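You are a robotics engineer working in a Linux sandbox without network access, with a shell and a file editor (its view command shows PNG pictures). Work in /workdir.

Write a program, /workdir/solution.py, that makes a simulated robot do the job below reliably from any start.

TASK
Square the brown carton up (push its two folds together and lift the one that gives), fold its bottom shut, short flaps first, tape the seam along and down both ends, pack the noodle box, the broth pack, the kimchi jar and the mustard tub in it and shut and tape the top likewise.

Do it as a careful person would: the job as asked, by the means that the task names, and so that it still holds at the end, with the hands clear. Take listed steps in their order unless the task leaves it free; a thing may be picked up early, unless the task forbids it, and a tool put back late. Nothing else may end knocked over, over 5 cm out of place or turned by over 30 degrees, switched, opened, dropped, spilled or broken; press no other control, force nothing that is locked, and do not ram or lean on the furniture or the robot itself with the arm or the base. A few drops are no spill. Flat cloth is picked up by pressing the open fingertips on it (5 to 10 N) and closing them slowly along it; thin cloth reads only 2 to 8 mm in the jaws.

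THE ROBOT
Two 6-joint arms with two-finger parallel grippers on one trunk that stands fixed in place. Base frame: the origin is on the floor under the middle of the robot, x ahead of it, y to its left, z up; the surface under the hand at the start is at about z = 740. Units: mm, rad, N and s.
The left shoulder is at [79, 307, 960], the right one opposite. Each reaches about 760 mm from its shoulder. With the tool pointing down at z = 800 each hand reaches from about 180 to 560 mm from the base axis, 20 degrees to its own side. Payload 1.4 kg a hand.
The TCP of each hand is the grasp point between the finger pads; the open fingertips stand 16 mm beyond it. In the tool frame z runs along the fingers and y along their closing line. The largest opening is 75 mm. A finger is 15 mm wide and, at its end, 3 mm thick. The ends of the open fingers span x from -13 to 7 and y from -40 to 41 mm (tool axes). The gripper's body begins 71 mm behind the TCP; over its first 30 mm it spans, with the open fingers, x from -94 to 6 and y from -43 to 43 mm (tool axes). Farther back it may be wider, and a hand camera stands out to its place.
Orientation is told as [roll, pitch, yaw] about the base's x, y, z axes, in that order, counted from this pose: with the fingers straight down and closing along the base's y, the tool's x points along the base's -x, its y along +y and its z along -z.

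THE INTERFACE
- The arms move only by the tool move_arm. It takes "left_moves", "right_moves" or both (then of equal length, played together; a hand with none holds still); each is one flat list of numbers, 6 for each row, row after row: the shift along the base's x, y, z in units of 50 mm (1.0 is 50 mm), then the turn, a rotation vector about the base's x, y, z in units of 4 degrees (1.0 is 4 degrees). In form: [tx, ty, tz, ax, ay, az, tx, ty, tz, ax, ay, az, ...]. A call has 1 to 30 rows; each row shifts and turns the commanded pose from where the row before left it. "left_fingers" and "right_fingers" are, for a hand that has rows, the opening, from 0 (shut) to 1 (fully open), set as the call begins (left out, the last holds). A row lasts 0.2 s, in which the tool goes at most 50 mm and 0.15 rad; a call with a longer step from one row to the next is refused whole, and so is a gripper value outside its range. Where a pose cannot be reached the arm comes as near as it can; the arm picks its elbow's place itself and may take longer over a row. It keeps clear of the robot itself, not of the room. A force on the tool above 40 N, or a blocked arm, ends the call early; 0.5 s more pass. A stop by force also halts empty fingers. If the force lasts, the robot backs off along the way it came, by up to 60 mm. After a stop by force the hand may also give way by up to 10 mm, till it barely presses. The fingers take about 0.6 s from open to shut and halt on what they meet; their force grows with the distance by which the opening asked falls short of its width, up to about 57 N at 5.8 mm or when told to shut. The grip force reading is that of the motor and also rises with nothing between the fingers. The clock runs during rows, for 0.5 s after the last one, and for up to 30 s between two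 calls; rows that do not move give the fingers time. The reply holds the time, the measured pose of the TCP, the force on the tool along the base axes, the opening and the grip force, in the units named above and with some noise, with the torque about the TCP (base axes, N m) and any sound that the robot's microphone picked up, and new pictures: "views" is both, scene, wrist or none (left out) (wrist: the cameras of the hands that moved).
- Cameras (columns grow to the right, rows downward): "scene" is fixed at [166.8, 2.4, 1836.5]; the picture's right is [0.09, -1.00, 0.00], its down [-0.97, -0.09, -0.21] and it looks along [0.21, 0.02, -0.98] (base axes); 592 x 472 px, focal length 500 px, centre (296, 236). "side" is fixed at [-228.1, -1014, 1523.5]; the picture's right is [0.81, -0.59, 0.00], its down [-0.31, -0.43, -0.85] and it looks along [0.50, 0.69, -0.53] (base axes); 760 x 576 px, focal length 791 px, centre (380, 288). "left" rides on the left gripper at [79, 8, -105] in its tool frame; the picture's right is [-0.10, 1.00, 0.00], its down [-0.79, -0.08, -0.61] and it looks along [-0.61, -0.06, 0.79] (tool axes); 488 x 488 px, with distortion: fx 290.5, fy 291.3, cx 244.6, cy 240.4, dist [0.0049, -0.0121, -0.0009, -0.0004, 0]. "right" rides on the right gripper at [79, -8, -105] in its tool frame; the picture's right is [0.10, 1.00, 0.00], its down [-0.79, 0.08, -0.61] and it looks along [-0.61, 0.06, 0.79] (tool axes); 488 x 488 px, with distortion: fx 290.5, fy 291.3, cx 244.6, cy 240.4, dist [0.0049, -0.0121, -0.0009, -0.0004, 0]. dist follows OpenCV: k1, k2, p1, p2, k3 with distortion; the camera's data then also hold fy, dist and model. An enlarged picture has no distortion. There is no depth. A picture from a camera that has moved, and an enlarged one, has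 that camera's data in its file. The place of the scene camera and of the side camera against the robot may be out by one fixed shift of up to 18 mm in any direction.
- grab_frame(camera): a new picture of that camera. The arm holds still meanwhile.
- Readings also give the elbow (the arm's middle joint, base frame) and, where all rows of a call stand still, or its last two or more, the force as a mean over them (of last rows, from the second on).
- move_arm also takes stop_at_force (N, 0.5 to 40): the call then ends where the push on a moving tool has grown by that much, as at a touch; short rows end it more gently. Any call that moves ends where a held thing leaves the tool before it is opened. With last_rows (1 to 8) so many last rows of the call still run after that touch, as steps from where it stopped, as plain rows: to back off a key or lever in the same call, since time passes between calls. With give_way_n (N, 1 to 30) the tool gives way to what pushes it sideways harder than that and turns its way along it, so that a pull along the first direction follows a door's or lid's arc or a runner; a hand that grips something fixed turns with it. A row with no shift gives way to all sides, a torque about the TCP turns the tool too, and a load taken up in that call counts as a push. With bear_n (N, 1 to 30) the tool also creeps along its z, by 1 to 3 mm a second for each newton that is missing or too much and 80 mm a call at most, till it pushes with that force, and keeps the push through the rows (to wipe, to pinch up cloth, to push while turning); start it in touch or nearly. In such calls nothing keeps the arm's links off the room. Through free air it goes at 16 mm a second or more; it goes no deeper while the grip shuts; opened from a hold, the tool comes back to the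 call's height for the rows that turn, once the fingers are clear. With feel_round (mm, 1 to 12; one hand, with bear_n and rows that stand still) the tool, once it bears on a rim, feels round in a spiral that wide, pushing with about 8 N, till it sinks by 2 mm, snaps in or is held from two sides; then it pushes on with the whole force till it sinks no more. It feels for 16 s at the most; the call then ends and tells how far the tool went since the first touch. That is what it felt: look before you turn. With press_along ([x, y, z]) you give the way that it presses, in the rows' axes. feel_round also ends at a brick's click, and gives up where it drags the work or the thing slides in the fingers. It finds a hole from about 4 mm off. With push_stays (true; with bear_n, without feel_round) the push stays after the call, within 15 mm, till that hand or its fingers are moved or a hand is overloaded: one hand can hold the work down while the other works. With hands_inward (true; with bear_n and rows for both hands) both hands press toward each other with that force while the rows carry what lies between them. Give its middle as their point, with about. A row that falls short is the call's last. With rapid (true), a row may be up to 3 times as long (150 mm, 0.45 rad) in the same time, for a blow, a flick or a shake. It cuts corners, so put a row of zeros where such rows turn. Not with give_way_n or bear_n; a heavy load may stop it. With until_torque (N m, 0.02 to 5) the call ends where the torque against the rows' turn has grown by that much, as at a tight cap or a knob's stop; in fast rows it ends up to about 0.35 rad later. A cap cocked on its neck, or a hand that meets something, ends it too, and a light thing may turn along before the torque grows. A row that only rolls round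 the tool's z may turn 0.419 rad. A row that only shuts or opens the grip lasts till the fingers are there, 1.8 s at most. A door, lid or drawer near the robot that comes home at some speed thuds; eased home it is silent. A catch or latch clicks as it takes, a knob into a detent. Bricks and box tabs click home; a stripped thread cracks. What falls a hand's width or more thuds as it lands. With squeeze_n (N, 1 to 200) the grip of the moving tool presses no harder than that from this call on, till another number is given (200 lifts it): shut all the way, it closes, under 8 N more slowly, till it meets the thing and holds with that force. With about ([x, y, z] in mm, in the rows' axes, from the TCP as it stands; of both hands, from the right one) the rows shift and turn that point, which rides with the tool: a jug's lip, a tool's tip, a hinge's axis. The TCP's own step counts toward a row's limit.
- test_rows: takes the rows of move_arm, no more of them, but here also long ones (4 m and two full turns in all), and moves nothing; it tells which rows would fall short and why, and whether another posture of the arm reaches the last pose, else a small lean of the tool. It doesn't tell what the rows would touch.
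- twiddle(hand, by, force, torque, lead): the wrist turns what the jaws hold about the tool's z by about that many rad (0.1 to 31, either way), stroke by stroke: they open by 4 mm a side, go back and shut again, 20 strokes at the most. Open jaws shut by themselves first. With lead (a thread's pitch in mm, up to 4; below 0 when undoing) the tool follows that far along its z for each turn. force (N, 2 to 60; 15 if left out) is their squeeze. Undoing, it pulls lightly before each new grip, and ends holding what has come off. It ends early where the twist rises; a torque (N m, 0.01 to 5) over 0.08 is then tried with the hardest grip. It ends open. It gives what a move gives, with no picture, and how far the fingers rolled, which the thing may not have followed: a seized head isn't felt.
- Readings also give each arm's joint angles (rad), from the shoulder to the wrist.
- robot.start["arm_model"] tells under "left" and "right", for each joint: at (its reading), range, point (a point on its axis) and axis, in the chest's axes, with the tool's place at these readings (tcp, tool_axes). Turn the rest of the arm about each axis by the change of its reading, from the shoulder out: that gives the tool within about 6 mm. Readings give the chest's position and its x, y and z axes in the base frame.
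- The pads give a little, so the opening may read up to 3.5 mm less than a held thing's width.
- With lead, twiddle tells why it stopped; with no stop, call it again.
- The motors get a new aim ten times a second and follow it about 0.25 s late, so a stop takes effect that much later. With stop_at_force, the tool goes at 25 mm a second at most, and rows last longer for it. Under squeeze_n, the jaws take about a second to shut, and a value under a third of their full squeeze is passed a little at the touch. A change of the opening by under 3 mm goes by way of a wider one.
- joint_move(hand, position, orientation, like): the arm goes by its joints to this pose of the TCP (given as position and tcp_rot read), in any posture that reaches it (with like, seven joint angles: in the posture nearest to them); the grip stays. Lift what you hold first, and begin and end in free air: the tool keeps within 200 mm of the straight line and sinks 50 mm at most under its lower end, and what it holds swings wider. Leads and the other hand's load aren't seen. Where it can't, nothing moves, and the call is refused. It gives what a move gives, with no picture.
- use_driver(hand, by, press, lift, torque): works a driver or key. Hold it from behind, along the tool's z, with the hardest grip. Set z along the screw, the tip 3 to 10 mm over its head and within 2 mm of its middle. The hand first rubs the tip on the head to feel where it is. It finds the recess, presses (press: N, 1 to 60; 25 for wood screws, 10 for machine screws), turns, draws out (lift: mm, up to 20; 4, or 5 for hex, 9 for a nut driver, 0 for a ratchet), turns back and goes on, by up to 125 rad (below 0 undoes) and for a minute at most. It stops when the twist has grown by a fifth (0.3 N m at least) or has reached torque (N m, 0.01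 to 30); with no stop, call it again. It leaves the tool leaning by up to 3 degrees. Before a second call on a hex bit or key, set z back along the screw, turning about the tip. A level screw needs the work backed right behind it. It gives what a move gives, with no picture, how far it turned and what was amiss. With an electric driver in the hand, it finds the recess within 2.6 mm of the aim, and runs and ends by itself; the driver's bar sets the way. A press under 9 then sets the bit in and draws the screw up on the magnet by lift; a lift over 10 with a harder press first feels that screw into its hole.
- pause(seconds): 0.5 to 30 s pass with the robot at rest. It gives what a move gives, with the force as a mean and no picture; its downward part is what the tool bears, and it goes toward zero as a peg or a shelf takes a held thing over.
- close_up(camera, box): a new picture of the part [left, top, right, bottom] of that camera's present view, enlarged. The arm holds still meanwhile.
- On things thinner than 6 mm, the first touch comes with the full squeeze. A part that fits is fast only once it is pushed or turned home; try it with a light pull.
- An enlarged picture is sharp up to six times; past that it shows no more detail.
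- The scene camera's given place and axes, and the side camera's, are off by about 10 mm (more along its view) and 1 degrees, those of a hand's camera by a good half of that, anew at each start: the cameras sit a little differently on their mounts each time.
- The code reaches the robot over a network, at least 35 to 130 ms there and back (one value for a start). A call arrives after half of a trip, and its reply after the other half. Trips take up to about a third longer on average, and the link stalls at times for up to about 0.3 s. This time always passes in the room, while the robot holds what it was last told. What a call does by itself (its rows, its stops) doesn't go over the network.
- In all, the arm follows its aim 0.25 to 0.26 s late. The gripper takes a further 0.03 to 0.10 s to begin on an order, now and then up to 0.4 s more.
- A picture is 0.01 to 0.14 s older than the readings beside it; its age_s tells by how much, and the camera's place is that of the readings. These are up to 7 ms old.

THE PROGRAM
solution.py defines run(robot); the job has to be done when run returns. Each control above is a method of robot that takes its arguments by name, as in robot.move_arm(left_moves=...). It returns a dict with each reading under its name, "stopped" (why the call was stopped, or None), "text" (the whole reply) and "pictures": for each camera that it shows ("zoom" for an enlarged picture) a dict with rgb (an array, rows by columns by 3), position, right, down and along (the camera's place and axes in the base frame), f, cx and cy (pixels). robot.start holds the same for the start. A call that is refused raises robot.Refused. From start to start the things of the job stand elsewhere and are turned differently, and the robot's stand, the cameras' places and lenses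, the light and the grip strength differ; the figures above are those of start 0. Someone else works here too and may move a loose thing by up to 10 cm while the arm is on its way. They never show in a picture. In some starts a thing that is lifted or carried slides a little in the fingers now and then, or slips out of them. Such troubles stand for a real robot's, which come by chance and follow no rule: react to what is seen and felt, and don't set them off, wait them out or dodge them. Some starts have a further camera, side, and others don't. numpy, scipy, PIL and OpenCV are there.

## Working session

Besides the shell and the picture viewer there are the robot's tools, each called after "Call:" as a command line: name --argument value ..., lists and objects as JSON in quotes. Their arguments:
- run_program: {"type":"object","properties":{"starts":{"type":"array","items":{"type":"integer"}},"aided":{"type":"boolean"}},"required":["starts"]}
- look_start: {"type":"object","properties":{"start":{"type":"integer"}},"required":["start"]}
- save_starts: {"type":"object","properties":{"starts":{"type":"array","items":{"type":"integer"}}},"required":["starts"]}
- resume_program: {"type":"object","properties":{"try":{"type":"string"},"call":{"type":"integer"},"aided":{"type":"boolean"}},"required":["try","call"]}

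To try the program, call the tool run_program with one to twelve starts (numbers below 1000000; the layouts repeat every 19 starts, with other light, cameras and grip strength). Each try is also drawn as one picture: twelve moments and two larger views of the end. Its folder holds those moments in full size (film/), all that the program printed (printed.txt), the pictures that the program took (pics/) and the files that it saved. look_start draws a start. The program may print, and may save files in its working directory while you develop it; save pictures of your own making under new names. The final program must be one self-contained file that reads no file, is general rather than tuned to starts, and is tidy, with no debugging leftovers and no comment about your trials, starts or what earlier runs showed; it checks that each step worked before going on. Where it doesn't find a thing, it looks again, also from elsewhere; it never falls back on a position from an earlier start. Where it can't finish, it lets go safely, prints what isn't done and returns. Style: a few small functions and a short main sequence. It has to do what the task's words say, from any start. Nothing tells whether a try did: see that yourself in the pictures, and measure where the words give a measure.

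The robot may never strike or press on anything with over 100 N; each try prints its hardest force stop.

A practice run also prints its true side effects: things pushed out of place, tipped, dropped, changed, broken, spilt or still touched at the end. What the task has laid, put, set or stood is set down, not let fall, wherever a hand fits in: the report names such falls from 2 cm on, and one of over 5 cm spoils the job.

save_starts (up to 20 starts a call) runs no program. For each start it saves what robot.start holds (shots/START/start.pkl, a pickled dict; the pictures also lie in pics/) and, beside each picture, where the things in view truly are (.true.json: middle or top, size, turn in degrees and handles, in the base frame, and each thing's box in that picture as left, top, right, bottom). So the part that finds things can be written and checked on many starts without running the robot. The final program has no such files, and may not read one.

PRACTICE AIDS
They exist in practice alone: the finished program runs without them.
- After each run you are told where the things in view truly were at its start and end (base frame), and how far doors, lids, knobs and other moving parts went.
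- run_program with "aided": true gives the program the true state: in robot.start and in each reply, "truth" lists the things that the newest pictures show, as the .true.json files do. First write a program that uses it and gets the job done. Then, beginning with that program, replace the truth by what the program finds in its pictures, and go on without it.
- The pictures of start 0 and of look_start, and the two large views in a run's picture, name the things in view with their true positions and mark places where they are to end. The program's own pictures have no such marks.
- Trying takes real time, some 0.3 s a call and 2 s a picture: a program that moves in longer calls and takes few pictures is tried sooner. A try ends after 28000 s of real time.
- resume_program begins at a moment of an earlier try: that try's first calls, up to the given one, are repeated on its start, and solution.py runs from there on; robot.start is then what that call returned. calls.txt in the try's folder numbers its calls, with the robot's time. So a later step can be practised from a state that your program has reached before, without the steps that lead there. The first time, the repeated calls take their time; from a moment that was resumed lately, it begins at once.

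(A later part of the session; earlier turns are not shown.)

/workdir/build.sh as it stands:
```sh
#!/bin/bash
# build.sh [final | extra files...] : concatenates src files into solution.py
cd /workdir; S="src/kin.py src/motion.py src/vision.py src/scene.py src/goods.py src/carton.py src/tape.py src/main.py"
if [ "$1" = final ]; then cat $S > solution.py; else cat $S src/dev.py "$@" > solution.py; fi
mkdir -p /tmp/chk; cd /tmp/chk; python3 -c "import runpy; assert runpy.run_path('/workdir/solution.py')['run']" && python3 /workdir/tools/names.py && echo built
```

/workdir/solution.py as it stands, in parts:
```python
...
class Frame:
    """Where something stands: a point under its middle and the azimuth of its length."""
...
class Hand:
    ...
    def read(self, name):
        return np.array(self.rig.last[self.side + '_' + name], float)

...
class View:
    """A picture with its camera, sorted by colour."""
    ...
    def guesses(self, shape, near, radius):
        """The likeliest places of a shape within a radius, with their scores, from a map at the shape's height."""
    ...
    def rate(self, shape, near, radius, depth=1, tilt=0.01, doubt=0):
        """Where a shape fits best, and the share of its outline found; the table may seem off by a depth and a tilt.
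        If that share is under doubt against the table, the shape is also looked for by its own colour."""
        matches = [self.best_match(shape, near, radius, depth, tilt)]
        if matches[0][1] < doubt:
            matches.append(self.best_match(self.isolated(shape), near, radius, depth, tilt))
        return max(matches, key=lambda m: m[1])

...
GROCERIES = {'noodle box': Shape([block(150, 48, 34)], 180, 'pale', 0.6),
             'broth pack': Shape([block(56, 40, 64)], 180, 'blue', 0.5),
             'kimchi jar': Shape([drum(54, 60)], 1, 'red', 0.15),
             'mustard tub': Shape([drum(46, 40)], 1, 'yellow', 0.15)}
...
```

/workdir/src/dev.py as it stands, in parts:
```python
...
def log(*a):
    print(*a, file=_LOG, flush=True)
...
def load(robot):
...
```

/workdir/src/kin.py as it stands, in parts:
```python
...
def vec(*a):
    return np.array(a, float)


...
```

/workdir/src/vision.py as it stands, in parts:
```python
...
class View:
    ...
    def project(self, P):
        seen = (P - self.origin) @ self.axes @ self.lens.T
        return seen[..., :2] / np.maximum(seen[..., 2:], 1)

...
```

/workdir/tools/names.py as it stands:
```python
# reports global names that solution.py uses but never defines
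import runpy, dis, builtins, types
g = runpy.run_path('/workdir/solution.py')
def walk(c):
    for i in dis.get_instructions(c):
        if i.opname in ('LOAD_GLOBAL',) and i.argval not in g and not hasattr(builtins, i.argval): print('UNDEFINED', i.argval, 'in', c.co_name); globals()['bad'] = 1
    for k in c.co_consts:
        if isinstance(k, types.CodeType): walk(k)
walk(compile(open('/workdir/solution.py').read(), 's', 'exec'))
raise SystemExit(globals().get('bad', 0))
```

View /workdir/view/a.png

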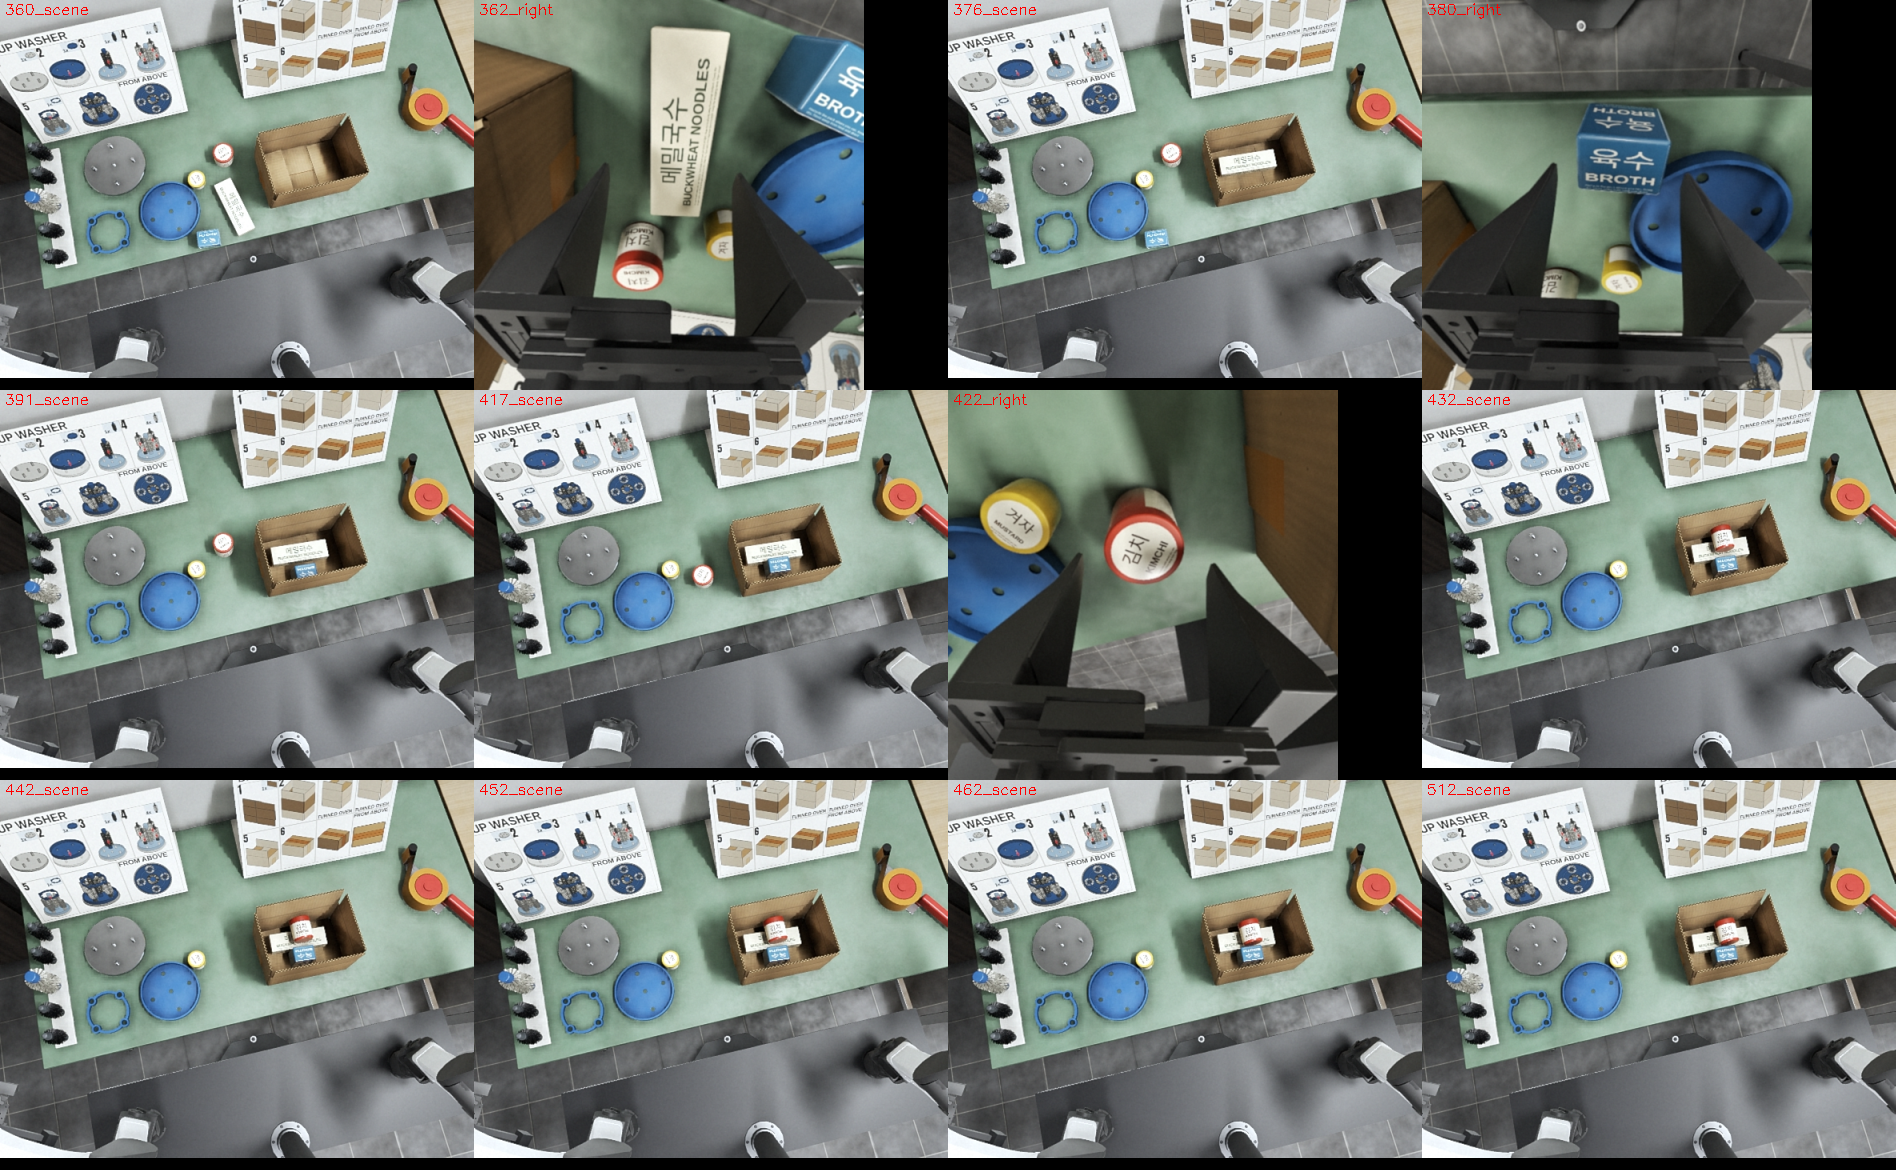

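View /workdir/view/b.png

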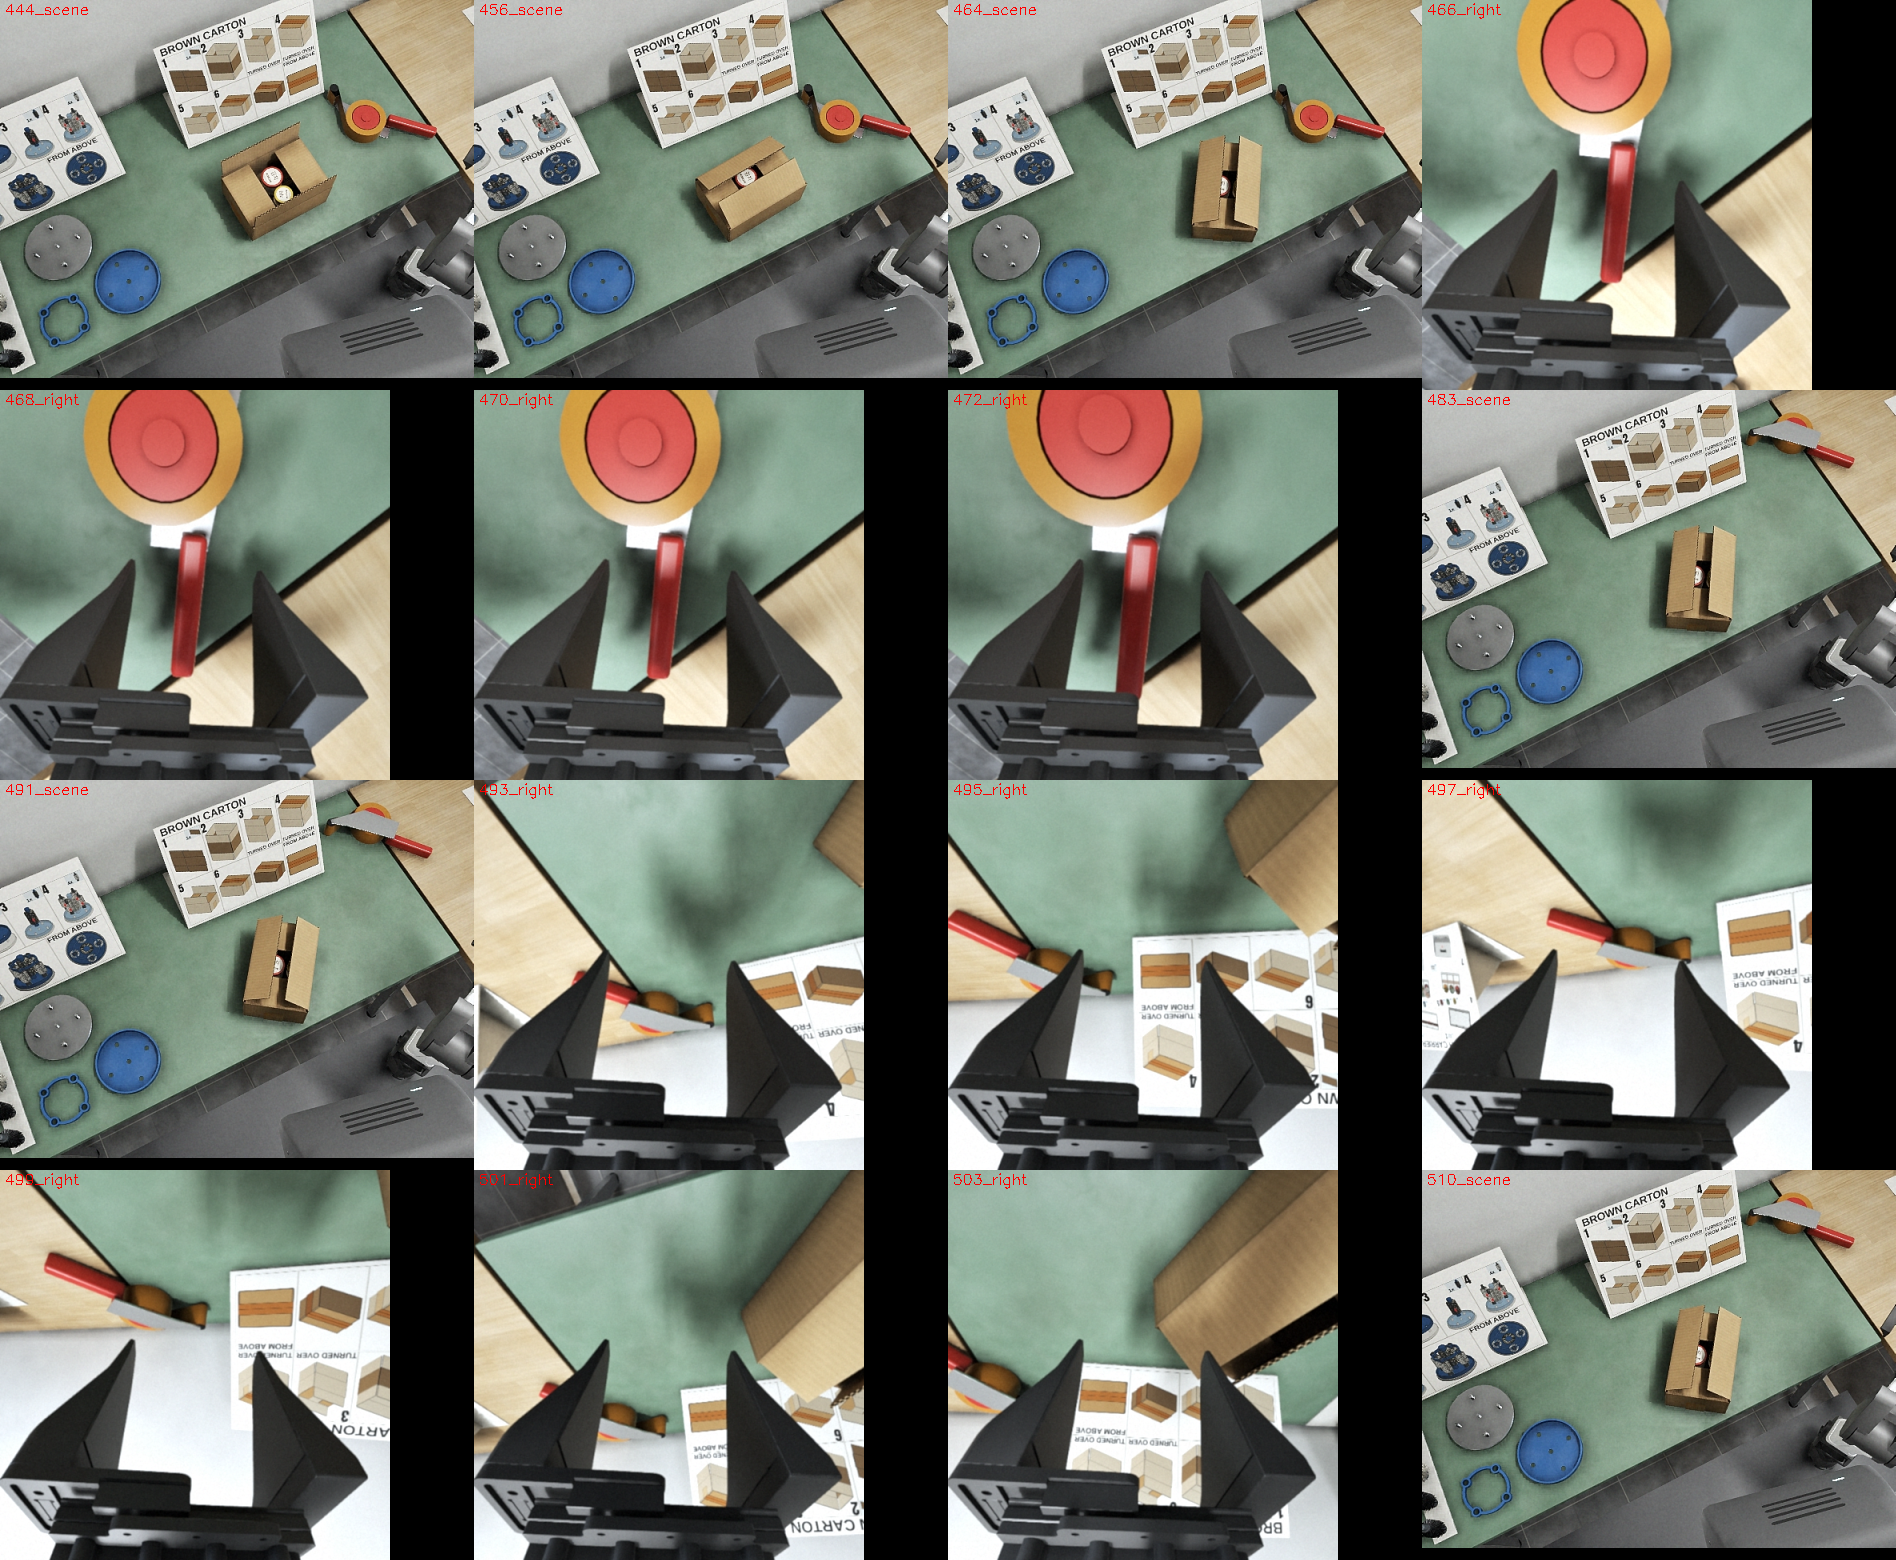

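```bash
cd /workdir && cat > tools/off.py <<'E'
import runpy, json, sys, numpy as np, cv2, glob
G = runpy.run_path('/workdir/solution.py'); globals().update(G)
def pic(path):
    d = json.load(open(path[:-4] + '.json')); d = {k: (np.array(v) if isinstance(v, list) else v) for k, v in d.items()}
    d['rgb'] = cv2.imread(path)[..., ::-1].copy(); return d
def sh(f): return f and 'F(%.0f,%.0f,%.0f|%.0f)' % (*f.origin, f.azimuth)
E
cat > /tmp/a.py <<'E'
exec(open('/workdir/tools/off.py').read())
P='/workdir/runs/084_start101/pics/'
for n in ('310_left','312_left','326_right','328_right','330_right','332_right','349_right','351_right','367_left','369_left','383_right','385_right','387_right'):
    p=pic(P+n+'.png'); v=View(p)
    f,s=v.rate(GROCERIES['broth pack'],Frame(300,140,90),130,20,3,doubt=0.75)
    print(n,p['position'],sh(f),'%.2f'%s)
P='/workdir/runs/084_start106/pics/'
for n in ('280_scene','291_scene','307_scene','317_scene','327_scene'):
    v=View(pic(P+n+'.png'))
    for last in (Frame(345,32,4),Frame(270,100,0)):
        f,s=v.rate(GROCERIES['noodle box'],last,150)
        print(n,sh(f),'%.2f'%s,[(sh(g),round(x,2)) for g,x in v.guesses(GROCERIES['noodle box'],last.origin,150)])
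for n in ('293_left','295_left','310_right','320_right','329_left','339_right','348_left'):
    p=pic(P+n+'.png'); v=View(p)
    f,s=v.rate(GROCERIES['noodle box'],Frame(345,32,4),130,20,3,doubt=0.5)
    print(n,p['position'],p['along'],sh(f),'%.2f'%s)
E
python3 /tmp/a.py; cat src/dev.py | sed -n 1,102p
```

```text
310_left [279.   99.5 978.2] F(292,178,734|84) 1.00
312_left [273.9  99.4 937.5] F(294,178,733|84) 1.08
326_right [377.5 156.8 976.9] F(295,147,743|-104) 0.89
328_right [372.4 138.2 935.6] F(294,147,745|80) 0.80
330_right [381.8 135.2 945.3] F(297,148,746|79) 0.80
332_right [390.9 130.7 948. ] F(296,148,747|80) 0.80
349_right [199.3 157.2 976.4] F(280,138,748|66) 1.27
351_right [185.7 179.5 948.2] F(281,137,745|67) 1.26
367_left [248.4  59.4 978.9] F(288,129,734|73) 1.00
369_left [255.9  57.2 935.7] F(291,129,734|73) 1.10
383_right [373.6  99.5 973.9] F(288,107,737|-116) 0.92
385_right [374.8  71.7 948.9] F(292,107,741|-113) 1.07
387_right [387.6  63.9 945.3] F(292,108,742|67) 1.12
280_scene F(257,152,740|106) 0.31 [('F(264,149,740|100)', 0.25)]
280_scene F(357,232,740|5) 0.39 [('F(360,220,740|20)', 0.28), ('F(264,148,740|100)', 0.25)]
291_scene F(258,151,740|106) 0.27 [('F(264,146,740|100)', 0.25)]
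291_scene F(358,233,740|5) 0.37 [('F(360,220,740|20)', 0.28), ('F(264,148,740|100)', 0.25)]
307_scene F(285,63,740|108) 0.41 [('F(264,146,740|100)', 0.25), ('F(285,62,740|110)', 0.17)]
307_scene F(285,63,740|109) 0.42 [('F(264,148,740|100)', 0.25), ('F(285,64,740|110)', 0.17)]
317_scene F(286,62,740|109) 0.41 [('F(264,146,740|100)', 0.25), ('F(285,62,740|110)', 0.18)]
317_scene F(285,62,740|108) 0.43 [('F(264,148,740|100)', 0.25), ('F(285,61,740|110)', 0.19)]
327_scene F(285,63,740|109) 0.46 [('F(264,146,740|100)', 0.25), ('F(285,62,740|110)', 0.19)]
327_scene F(285,63,740|109) 0.50 [('F(264,148,740|100)', 0.25), ('F(285,67,740|110)', 0.19)]
293_left [356.4 255.  946.6] [ 0.612  -0.0253 -0.7904] None 0.00
295_left [359.7 255.  909.4] [ 0.6117 -0.0245 -0.7907] None 0.00
310_right [303.4  -7.5 947.5] [-0.2374  0.5637 -0.7912] F(338,40,741|5) 0.91
320_right [305.   -7.5 947.5] [-0.2387  0.565  -0.7898] F(338,40,741|5) 0.93
329_left [253.2 148.8 945.8] [ 0.1364 -0.5955 -0.7918] F(338,22,746|5) 0.98
339_right [304.6  -6.8 946.6] [-0.2439  0.5643 -0.7887] F(338,40,740|5) 0.90
348_left [226.2 240.9 944.8] [ 0.1277 -0.6025 -0.7879] F(276,54,740|106) 0.51


# ---- development helpers
import json, pickle, traceback, functools
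np.set_printoptions(precision=1, suppress=True, linewidth=200)
_LOG = open('log.txt', 'a')
_RIG = []
def log(*a):
    print(*a, file=_LOG, flush=True)
def show(v):
    if isinstance(v, Frame): return 'F(%.0f,%.0f,%.0f|%.0f)' % (*v.origin, v.azimuth)
    if isinstance(v, np.ndarray): return str(np.round(v)).replace('. ', ' ').replace('.]', ']') if v.ndim == 1 else 'R'
    if isinstance(v, (tuple, list)): return '(' + ','.join(map(show, v[:4])) + ')'
    if isinstance(v, float): return '%.2f' % v
    if isinstance(v, (str, int, bool, np.bool_)) or v is None: return str(v)
    return v.side[0] if isinstance(v, Hand) else ''
def now(): return '%3.0f#%d' % (_RIG[0].last['t'], _RIG[0].robot.n) if _RIG else ''
def traced(owner, name, extra=None):
    f = owner[name] if isinstance(owner, dict) else getattr(owner, name)
    def g(*a, **k):
        head = name + ' ' + ' '.join(filter(None, map(show, a)))
        try: r = f(*a, **k)
        except Exception as e:
            log(now(), head, 'FAILED', type(e).__name__, str(e)[:150]); raise
        log(now(), head, '->', show(r), extra(*a) if extra else '')
        return r
    if isinstance(owner, dict): owner[name] = g
    else: setattr(owner, name, g)
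TRUTH = {}
class Counting:
    def __init__(self, robot, n=0):
        self.robot, self.n, self.start, self.Refused = robot, n, robot.start, robot.Refused
        self.note(robot.start)
    def note(self, r):
        self.seen = {t['name'].replace('brown carton ', ''): t for t in r.get('truth', [])}
        TRUTH.update(self.seen)
    def __getattr__(self, name):
        def call(**k):
            self.n += 1
            if self.n > 850: raise SystemError('too many calls')
            r = self.latest = getattr(self.robot, name)(**k); self.note(r)
            return r
        return call
_MOVES = open('moves.txt', 'a')
_BOX = [None]; _STRIP = []
def boxtruth():
    T = _RIG[0].robot.seen
    for a, b in (('front wall', 'back wall'), ('left wall', 'right wall')):
        if a in T and b in T:
            c = (vec(*T[a]['centre']) + T[b]['centre']) / 2; d = vec(*T[b]['centre']) - T[a]['centre']
            v = np.r_[c, (azimuth_of(d) + (90 if a[0] == 'f' else 0)) % 180]
            break
    else:
        t = T.get('inside top') or T.get('brown carton')
        if not t: return ''
        v = np.r_[t['centre'], t['yaw'] % 180]
    s = 'BOX' + show(v) + ' ' + ' '.join(x for x in angles().split('TRUE')[0].split() if not x.endswith('=90'))
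    if s == _BOX[0]: return ''
    _BOX[0] = s
    return s
def true_roller():
    T = _RIG[0].robot.seen; g = T.get('red tape gun'); hand = _RIG[0].right
    if not g or 'front wall' not in T or 'back wall' not in T or not g.get('handles'): return ''
    c = (vec(*T['front wall']['centre']) + T['back wall']['centre']) / 2; d = vec(*T['back wall']['centre']) - T['front wall']['centre']
    box = Frame(*c[:2], azimuth_of(d) + 90, c[2] + 56).facing(_STRIP[0].seam.azimuth)
    H = vec(*g['handles'][0]); G = hand.axes @ Gun.WORK[1].T
    G = Rotation.from_rotvec(np.cross(unit(G @ vec(93.7, 17.6, 0)), unit(vec(*g['centre']) - H))).as_matrix() @ G
    return ' T' + show(box.local(H + G @ vec(234, -35, 0)))
_play = Rig.play
def _traced_play(rig, paths, *a, **k):
    try: return _play(rig, paths, *a, **k)
    finally:
        r = rig.last
        worst = {h: min(slack(h.side, *p) for p in path) for h, path in paths.items()}
        s = ' | '.join('%s tip%s F%s w%.0f%s' % (h.side[0], show(h.where()), show(h.read('force')), h.width, ' SLACK%.2f' % worst[h] if worst[h] < 0.01 else '') for h in paths)
        if _STRIP and rig.right.holds == 'tape gun' and rig.right in paths: s += ' ROLLER' + show(_STRIP[0].where()) + true_roller()
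        print(now(), traceback.extract_stack()[-3].name, s, str(r['stopped'] or '').replace('the force on the tool changed by as much as was asked', 'TOUCH')[:45 if 'asked' in str(r['stopped']) else 130], *[l for l in r['text'].split('\n') if 'heard' in l or 'reach' in l], boxtruth(), file=_MOVES, flush=True)
Rig.play = _traced_play
def angles():
    T = _RIG[0].robot.seen; s = []
    for n in ('right wall', 'left wall'):
        if n in T: s.append('%s=%.0f' % (n[0] + 'W', T[n]['now']))
    for e in ('bottom', 'top'):
        s += ['%s=%.0f' % (n[0] + e[0].upper(), T[k]['now']) for n in ('left', 'right', 'front', 'back') for k in ['%s %s flap' % (n, e)] if k in T and abs(T[k]['now']) > 3]
    if 'front wall' in T and 'back wall' in T: s.append('TRUE' + show((vec(*T['front wall']['centre']) + T['back wall']['centre']) / 2))
    return ' '.join(s)
_N = [0]
def keep(tag, view, shapes=()):
    im = cv2.resize(view.rgb[..., ::-1], None, fx=1.5, fy=1.5)
    for shape, f in shapes:
        if f:
            for u in view.project(view.outline([f.world(p) for p in shape.parts])[0]): cv2.circle(im, (int((u[0] + .5) * 1.5), int((u[1] + .5) * 1.5)), 1, (255, 0, 255), -1)
    _N[0] += 1
    cv2.imwrite('s%02d_%s.jpg' % (_N[0], tag), im)
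_view = View.__init__
_PICS = []
def _view_init(self, picture, shift=ZERO):
    _view(self, picture, shift)
    self.rgb = picture['rgb'] if picture.get('dist') is None else cv2.undistort(picture['rgb'], self.lens, np.array(picture['dist'], float))
    self.number = _RIG[0].robot.n
View.__init__ = _view_init
_rate = View.rate
```

```bash
cd /workdir && cat exp/steps2.py; sed -n 136,214p src/dev.py; ./build.sh exp/steps2.py
```

```text
def _ends(scene):
    if int(os.getcwd().split('start')[-1]) % 3 == 1:
        try: photograph_ends(scene)
        except Exception as e: log('ends failed', e); back_off(scene)
run = stepper(after={13: _ends})
    scene.view, rig.robot, rig.last = view, robot, last
    log(now(), '======== SAVED step', k)
def load(robot):
    names = sorted(glob.glob('/workdir/states/*.npy'), reverse=True)
    name = min(names, key=lambda n: round(norm((np.load(n) - _key(robot.start)) * (3, 1, 1, 1, 1, 1, 1))))
    scene, k, n, truth = _U(open(name[:-3] + 'pkl', 'rb')).load()
    TRUTH.update(truth)
    scene.rig.robot, scene.rig.last = Counting(robot, n), robot.start
    _RIG[:] = [scene.rig]
    log('resumed', name, k, norm(np.load(name) - _key(robot.start)))
    scene.look()
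    if scene.gun and scene.gun.grip: scene.gun.grip = Gun.WORK
    return scene, k
def stepper(upto=99, after={}):
    def run(robot):
        t0 = time.time()
        try:
            scene, k = load(robot) if robot.start['t'] > 1 else (Scene(Rig(robot)), 0)
            for k in range(k, min(upto, len(JOB))):
                _, driver, *step = JOB[k]
                driver(scene, *[globals().get(getattr(s, '__name__', ''), s) for s in step])
                if k in after: after[k](scene)
                save(scene, k + 1)
            log('DONE')
        except Exception:
            log(''.join(traceback.format_exc().splitlines(True)[-9:])[-600:])
            try: snap('fail')
            except Exception: pass
        log('real time %.0f' % (time.time() - t0))
    return run
def snap(tag, camera='scene'):
    keep(tag, View(_RIG[0].picture(camera)))
_rig = Rig.__init__
def _rig_init(self, robot):
    _RIG[:] = [self]; _rig(self, Counting(robot))
Rig.__init__ = _rig_init
traced(Scene, 'find_carton', _after_carton)
traced(Scene, 'place_camera', lambda s: show(s.shift))
traced(Scene, 'find_limits', lambda s: show(s.leaflet) + show(s.edge))
traced(Hand, 'bear')
for _n in ('line_up', 'down_last_end', 'gauge'): traced(Strip, _n, lambda s, *a: show(s.seam) + ' roller' + show(s.roller - Gun.WORK[1].T @ (Gun.ROLLER - Gun.WORK[0])) + ' at' + show(s.where()))
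for _n in ('seize', 'lay', 'take', 'put_down'): traced(Gun, _n, lambda s, *a: show(s.place) + ' w%.1f' % s.hand.width)
traced(globals(), 'survey', lambda s: show(s.station) + ' '.join(n[:3] + show(f) + str(TRUTH.get(n, {}).get('centre', '')) for n, f in s.things.items()))
traced(globals(), 'pick_up', lambda s, h, *a: 'w%.1f mount%s' % (h.width, show(h.mount)))
traced(globals(), 'let_go', lambda h, *a: show(h.where()))
def _packed_truth(scene, name):
    T = _RIG[0].robot.seen or TRUTH; t = T.get(name) or TRUTH.get(name)
    if not t or 'front wall' not in TRUTH or 'back wall' not in TRUTH: return ''
    c = (vec(*TRUTH['front wall']['centre']) + TRUTH['back wall']['centre']) / 2; d = vec(*TRUTH['back wall']['centre']) - TRUTH['front wall']['centre']
    box = Frame(*c[:2], azimuth_of(d) + 90).facing(90); seen = _find_packed(scene, name)
    return 'local %s TRUE %s yaw %s tilt %s' % (seen is not None and show(scene.carton.local(seen)), show(box.local(vec(*t['centre']))), t['yaw'], t['tilt'])
_find_packed = find_packed
traced(globals(), 'find_packed', _packed_truth); traced(globals(), 'stow', lambda s, n: show(s.errors[n])); traced(globals(), 'take_again'); traced(Strip, 'stick', lambda s, *a: show(s.seam)); traced(Scene, 'is_shut')
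for _n in ('pry', 'plan_move', 'drag', 'square_up', 'stand_up', 'fold_short_flaps', 'fold_long_flaps', 'swivel', 'lay_down', 'pack', 'hold_both_flaps', 'tape', 'back_off'): traced(globals(), _n)
_roll = Strip.aim
def _strip_aim(s, place, tilt, push=ZERO):
    _STRIP[:] = [s]; return _roll(s, place, tilt, push)
Strip.aim = _strip_aim
def photograph_ends(scene):
    box = scene.carton
    for hand in scene.rig.hands:
        end = box.at(hand.sign * 113, 0, scene.shape.size[2] - 30); out = hand.sign * box.along
        P = end + 150 * out + 60 * Z; R = hand.leaned(P, aim(slant(-out, 25), -out if False else out))
        hand.go(*hand.route(P, R, TABLE + 300), jaws=OPENING)
        snap('end' + hand.side[0], hand.side)
        hand.go(*hand.rise(TABLE + 300))
    scene.rig.park()
def guarded(f):
    def run(robot):
        try: f(robot)
        except Exception: log(traceback.format_exc()[-700:])
    return run
_offset = fingertip_offset
def fingertip_offset(view, poses):
    d = _offset(view, poses); tips = np.vstack([finger(-1, 0), finger(1, 0)])
    fits = [view.fit([tips], p + d, R, vec(15, 15, 0.01, 0.01, 0.01, 3), 12, 'grey', 'not grey') for p, R in poses]
    log('tips', *[show(f[0] - p) + '%.2f' % f[2] for f, (p, R) in zip(fits, poses)])
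    keep('tips', view, [(Shape([p + d + tips @ R.T], 1, '', 1), Frame(0, 0, 0, 0)) for p, R in poses])
    return d
built
```

```bash
cd /workdir && ./build.sh final >/dev/null && cat > /tmp/a.py <<'E'
exec(open('/workdir/tools/off.py').read())
P='/workdir/runs/084_start106/pics/'
p=pic(P+'307_scene.png'); v=View(p)
r, g, b = np.log(cv2.GaussianBlur(p['rgb'].astype(np.float32), (0, 0), 0.7) + 12).transpose(2, 0, 1)
green, warm, light = g - (r + b) / 2, (r - b) / 2, (r + g + b) / 3
white = (abs(green) < 0.04) & (abs(warm) < 0.12) & (light > 4)
print('white',white.mean(),np.median(warm[white]),np.median(green[white]))
u=v.project(vec(345,32,774)).astype(int); print(u)
for du in ((0,0),(-20,-12),(20,12),(-25,-5),(15,0)):
    x,y=u+du; print(p['rgb'][y,x],green[y,x].round(3),warm[y,x].round(3),light[y,x].round(2), v.masks['lightness'][y,x])
c=lambda a:cv2.resize(a[120:300,280:480],None,fx=3,fy=3,interpolation=cv2.INTER_NEAREST)
ims=[c(p['rgb'][...,::-1])]+[c(np.dstack([(v.masks[m]*255).astype(np.uint8)]*3)) for m in ('pale','table','thing','brown','dark')]
cv2.imwrite('/workdir/view/a.png',np.vstack([np.hstack(ims[:3]),np.hstack(ims[3:])]))
E
python3 /tmp/a.py; ./build.sh exp/steps2.py
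```

```text
white 0.5707312185066422 0.08712721 0.004019499
[351 205]
[189 179 148] 0.058 0.089 5.33 0.41748762
[255 253 226] 0.045 0.056 5.53 0.61584425
[253 245 215] 0.048 0.078 5.52 0.6106653
[255 247 217] 0.046 0.076 5.53 0.6152668
[117 125  95] 0.156 0.103 4.77 -0.14049006
built
```

View /workdir/view/a.png

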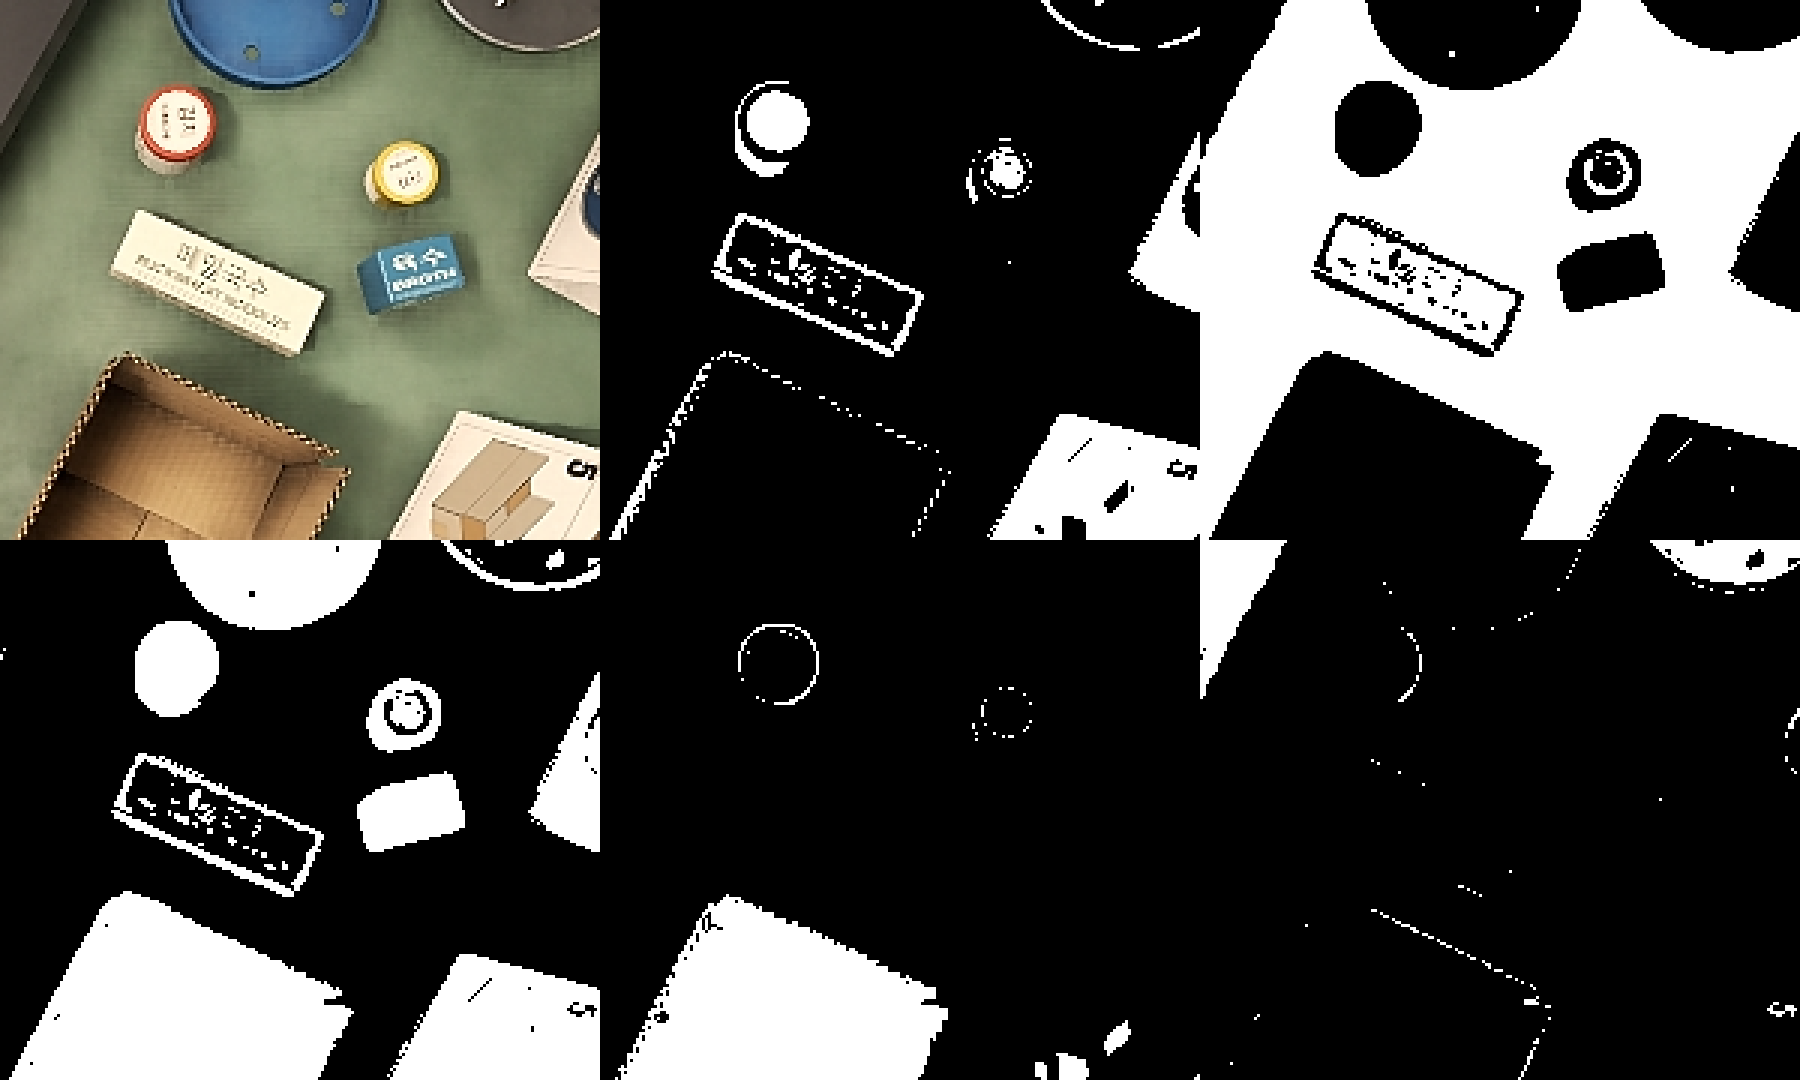

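Call:
run_program --starts '[95,101]' --aided true

```text
start 95: the program ran to its end; ended at 1108 s after 480 calls; force stops 0; side effects: none; picture: runs/085_start95/film.png
truly, at the start (base frame, mm): brown carton middle [448.0, -195.0, 742.0], turned -107.0 degrees; noodle box middle [392.0, 62.0, 757.0], turned -1.0 degrees; brown carton inside top [400.0, -180.0, 818.0], turned -107.0 degrees; broth pack middle [307.0, -72.0, 772.0], turned 24.0 degrees; kimchi jar middle [460.0, -22.0, 770.0], turned -100.0 degrees; mustard tub middle [569.0, -18.0, 760.0], turned 170.0 degrees; brown carton back bottom flap middle [314.0, -310.0, 751.0], turned to 0.0 degrees (shut 90.0, open 0.0); brown carton back wall middle [403.0, -338.0, 751.0], turned to 178.0 degrees (shut 90.0, open 0.0); tie ring middle [358.0, 385.0, 746.0], turned -45.0 degrees; brown carton front bottom flap middle [358.0, -167.0, 742.0], turned to 0.0 degrees (shut 90.0, open 0.0); brown carton back top flap middle [493.0, -366.0, 751.0], turned to 0.0 degrees (shut 90.0, open 0.0); brown carton left bottom flap middle [372.0, -135.0, 748.0], turned to 0.0 degrees (shut 90.0, open 0.0); brown carton left wall middle [458.0, -162.0, 748.0], turned to 2.0 degrees (shut 90.0, open 0.0); brown carton front top flap middle [537.0, -223.0, 742.0], turned to 0.0 degrees (shut 90.0, open 0.0); splash pan middle [375.0, 210.0, 749.0], turned -78.0 degrees; brown carton left top flap middle [544.0, -188.0, 748.0], turned to 0.0 degrees (shut 90.0, open 0.0)
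truly, at the end (base frame, mm): brown carton middle [417.0, -172.0, 797.0], turned -105.0 degrees; noodle box middle [366.0, -157.0, 764.0], turned -108.0 degrees; brown carton inside top [343.0, -152.0, 748.0], turned -105.0 degrees; broth pack middle [290.0, -137.0, 775.0], turned 75.0 degrees; kimchi jar middle [335.0, -165.0, 807.0], turned -109.0 degrees; mustard tub middle [437.0, 123.0, 760.0], turned -161.0 degrees; brown carton right top flap middle [313.0, -264.0, 887.0], turned to -0.0 degrees (shut 90.0, open 0.0); tie ring middle [358.0, 385.0, 746.0], turned -45.0 degrees; brown carton right wall middle [313.0, -264.0, 797.0], turned to 87.5 degrees (shut 90.0, open 0.0); red tape gun middle [459.0, -568.0, 769.0], turned 33.0 degrees; brown carton back top flap middle [266.0, -138.0, 891.0], turned to -1.3 degrees (shut 90.0, open 0.0); brown carton right bottom flap middle [321.0, -226.0, 745.0], turned to 89.7 degrees (shut 90.0, open 0.0); brown carton front top flap middle [420.0, -173.0, 891.0], turned to -4.8 degrees (shut 90.0, open 0.0)
truly, parts that move: brown carton back bottom flap turns from 90 (shut) to 0 (open) degrees: 0 at the start, -31.9 to 90.6 on the way, 90 at the end; brown carton back wall turns from 90 (shut) to 0 (open) degrees: 178 at the start, 45 to 178 on the way, 92.5 at the end; brown carton front bottom flap turns from 90 (shut) to 0 (open) degrees: 0 at the start, 0 to 90.6 on the way, 90 at the end; brown carton back top flap turns from 90 (shut) to 0 (open) degrees: 0 at the start, -1.8 to 2.6 on the way, -1.3 at the end; brown carton left bottom flap turns from 90 (shut) to 0 (open) degrees: 0 at the start, 0 to 161.4 on the way, 89.7 at the end; brown carton left wall turns from 90 (shut) to 0 (open) degrees: 2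 at the start, 2 to 135.1 on the way, 87.5 at the end; brown carton front top flap turns from 90 (shut) to 0 (open) degrees: 0 at the start, -29.9 to 8.3 on the way, -4.8 at the end; brown carton left top flap turns from 90 (shut) to 0 (open) degrees: 0 at the start, -1 to 0 on the way, -1 at the end
Mishap: the fingers missed the kimchi jar
Mishap: the fingers missed the kimchi jar
Mishap: the fingers missed the kimchi jar
Mishap: the fingers missed the kimchi jar
Mishap: the fingers missed the kimchi jar
Mishap: stopped in row 1 (right hand): the held thing left the tool; the commanded pose is now the measured one
Mishap: the fingers missed the kimchi jar
Mishap: stopped in row 1 (right hand): the held thing left the tool; the commanded pose is now the measured one
Mishap: the fingers missed the kimchi jar
Mishap: the fingers missed the kimchi jar
Mishap: stopped in row 1 (right hand): the held thing left the tool; the commanded pose is now the measured one

start 101: the program ran to its end; ended at 1008 s after 490 calls; force stops 0; side effects: none; picture: runs/085_start101/film.png
truly, at the start (base frame, mm): brown carton middle [396.0, -35.0, 742.0], turned -90.0 degrees; noodle box middle [411.0, 259.0, 757.0], turned -8.0 degrees; brown carton inside top [346.0, -35.0, 818.0], turned -90.0 degrees; broth pack middle [429.0, 158.0, 772.0], turned -113.0 degrees; kimchi jar middle [604.0, 205.0, 770.0], turned -64.0 degrees; mustard tub middle [568.0, 332.0, 760.0], turned -113.0 degrees; brown carton left bottom flap middle [306.0, 0.0, 748.0], turned to 0.0 degrees (shut 90.0, open 0.0); brown carton front bottom flap middle [302.0, -35.0, 742.0], turned to 0.0 degrees (shut 90.0, open 0.0); brown carton left wall middle [396.0, 0.0, 748.0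], turned to 2.0 degrees (shut 90.0, open 0.0); brown carton back bottom flap middle [301.0, -185.0, 751.0], turned to 0.0 degrees (shut 90.0, open 0.0); brown carton back wall middle [395.0, -185.0, 751.0], turned to 178.0 degrees (shut 90.0, open 0.0); brown carton right bottom flap middle [305.0, -220.0, 744.0], turned to -0.0 degrees (shut 90.0, open 0.0); brown carton left top flap middle [486.0, -1.0, 748.0], turned to 0.0 degrees (shut 90.0, open 0.0); brown carton right wall middle [395.0, -221.0, 744.0], turned to 2.0 degrees (shut 90.0, open 0.0); brown carton front top flap middle [490.0, -36.0, 742.0], turned to 0.0 degrees (shut 90.0, open 0.0); splash pan middle [375.0, 410.0, 749.0], turned -78.0 degrees
truly, at the end (base frame, mm): brown carton middle [492.0, -136.0, 797.0], turned -86.0 degrees; noodle box middle [438.0, -131.0, 764.0], turned -87.0 degrees; brown carton inside top [415.0, -141.0, 748.0], turned -86.0 degrees; broth pack middle [330.0, 128.0, 772.0], turned -106.0 degrees; kimchi jar middle [604.0, 205.0, 770.0], turned -64.0 degrees; mustard tub middle [568.0, 332.0, 760.0], turned -113.0 degrees; tie ring middle [358.0, 585.0, 746.0], turned -45.0 degrees; kimchi pot middle [165.0, -745.0, 763.0], turned -90.0 degrees; pickled radish pot middle [255.0, -745.0, 763.0], turned -90.0 degrees; splash pan middle [375.0, 410.0, 749.0], turned -78.0 degrees; bean sprout pot middle [345.0, -745.0, 763.0], turned -90.0 degrees; brown carton right top flap middle [422.0, -250.0, 887.0], turned to -0.0 degrees (shut 90.0, open 0.0); black bean pot middle [165.0, -835.0, 763.0], turned -90.0 degrees; seaweed pot middle [255.0, -835.0, 763.0], turned -90.0 degrees; brown carton right wall middle [422.0, -250.0, 797.0], turned to 91.9 degrees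 (shut 90.0, open 0.0); brown carton back top flap middle [339.0, -141.0, 891.0], turned to 0.9 degrees (shut 90.0, open 0.0)
truly, parts that move: brown carton left bottom flap turns from 90 (shut) to 0 (open) degrees: 0 at the start, 0 to 153.6 on the way, 90 at the end; brown carton front bottom flap turns from 90 (shut) to 0 (open) degrees: 0 at the start, 0 to 90.5 on the way, 90.3 at the end; brown carton left wall turns from 90 (shut) to 0 (open) degrees: 2 at the start, 2 to 135 on the way, 91.9 at the end; brown carton back bottom flap turns from 90 (shut) to 0 (open) degrees: 0 at the start, -28.3 to 90.5 on the way, 90.2 at the end; brown carton back wall turns from 90 (shut) to 0 (open) degrees: 178 at the start, 45 to 178 on the way, 88.1 at the end; brown carton right bottom flap turns from 90 (shut) to 0 (open) degrees: -0 at the start, -0 to 160.3 on the way, 90 at the end; brown carton left top flap turns from 90 (shut) to 0 (open) degrees: 0 at the start, -1.4 to 0 on the way, -1.4 at the end; brown carton right wall turns from 90 (shut) to 0 (open) degrees: 2 at the start, 2 to 135 on the way, 91.9 at the end
Mishap: the fingers missed the broth pack
Mishap: the fingers missed the broth pack
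Mishap: the fingers missed the broth pack
Mishap: the fingers missed the broth pack
Mishap: the fingers missed the broth pack
Mishap: the broth pack is not where it was
Mishap: the fingers missed the broth pack
Mishap: stopped in row 16 (right hand): the held thing left the tool; the commanded pose is now the measured one
```

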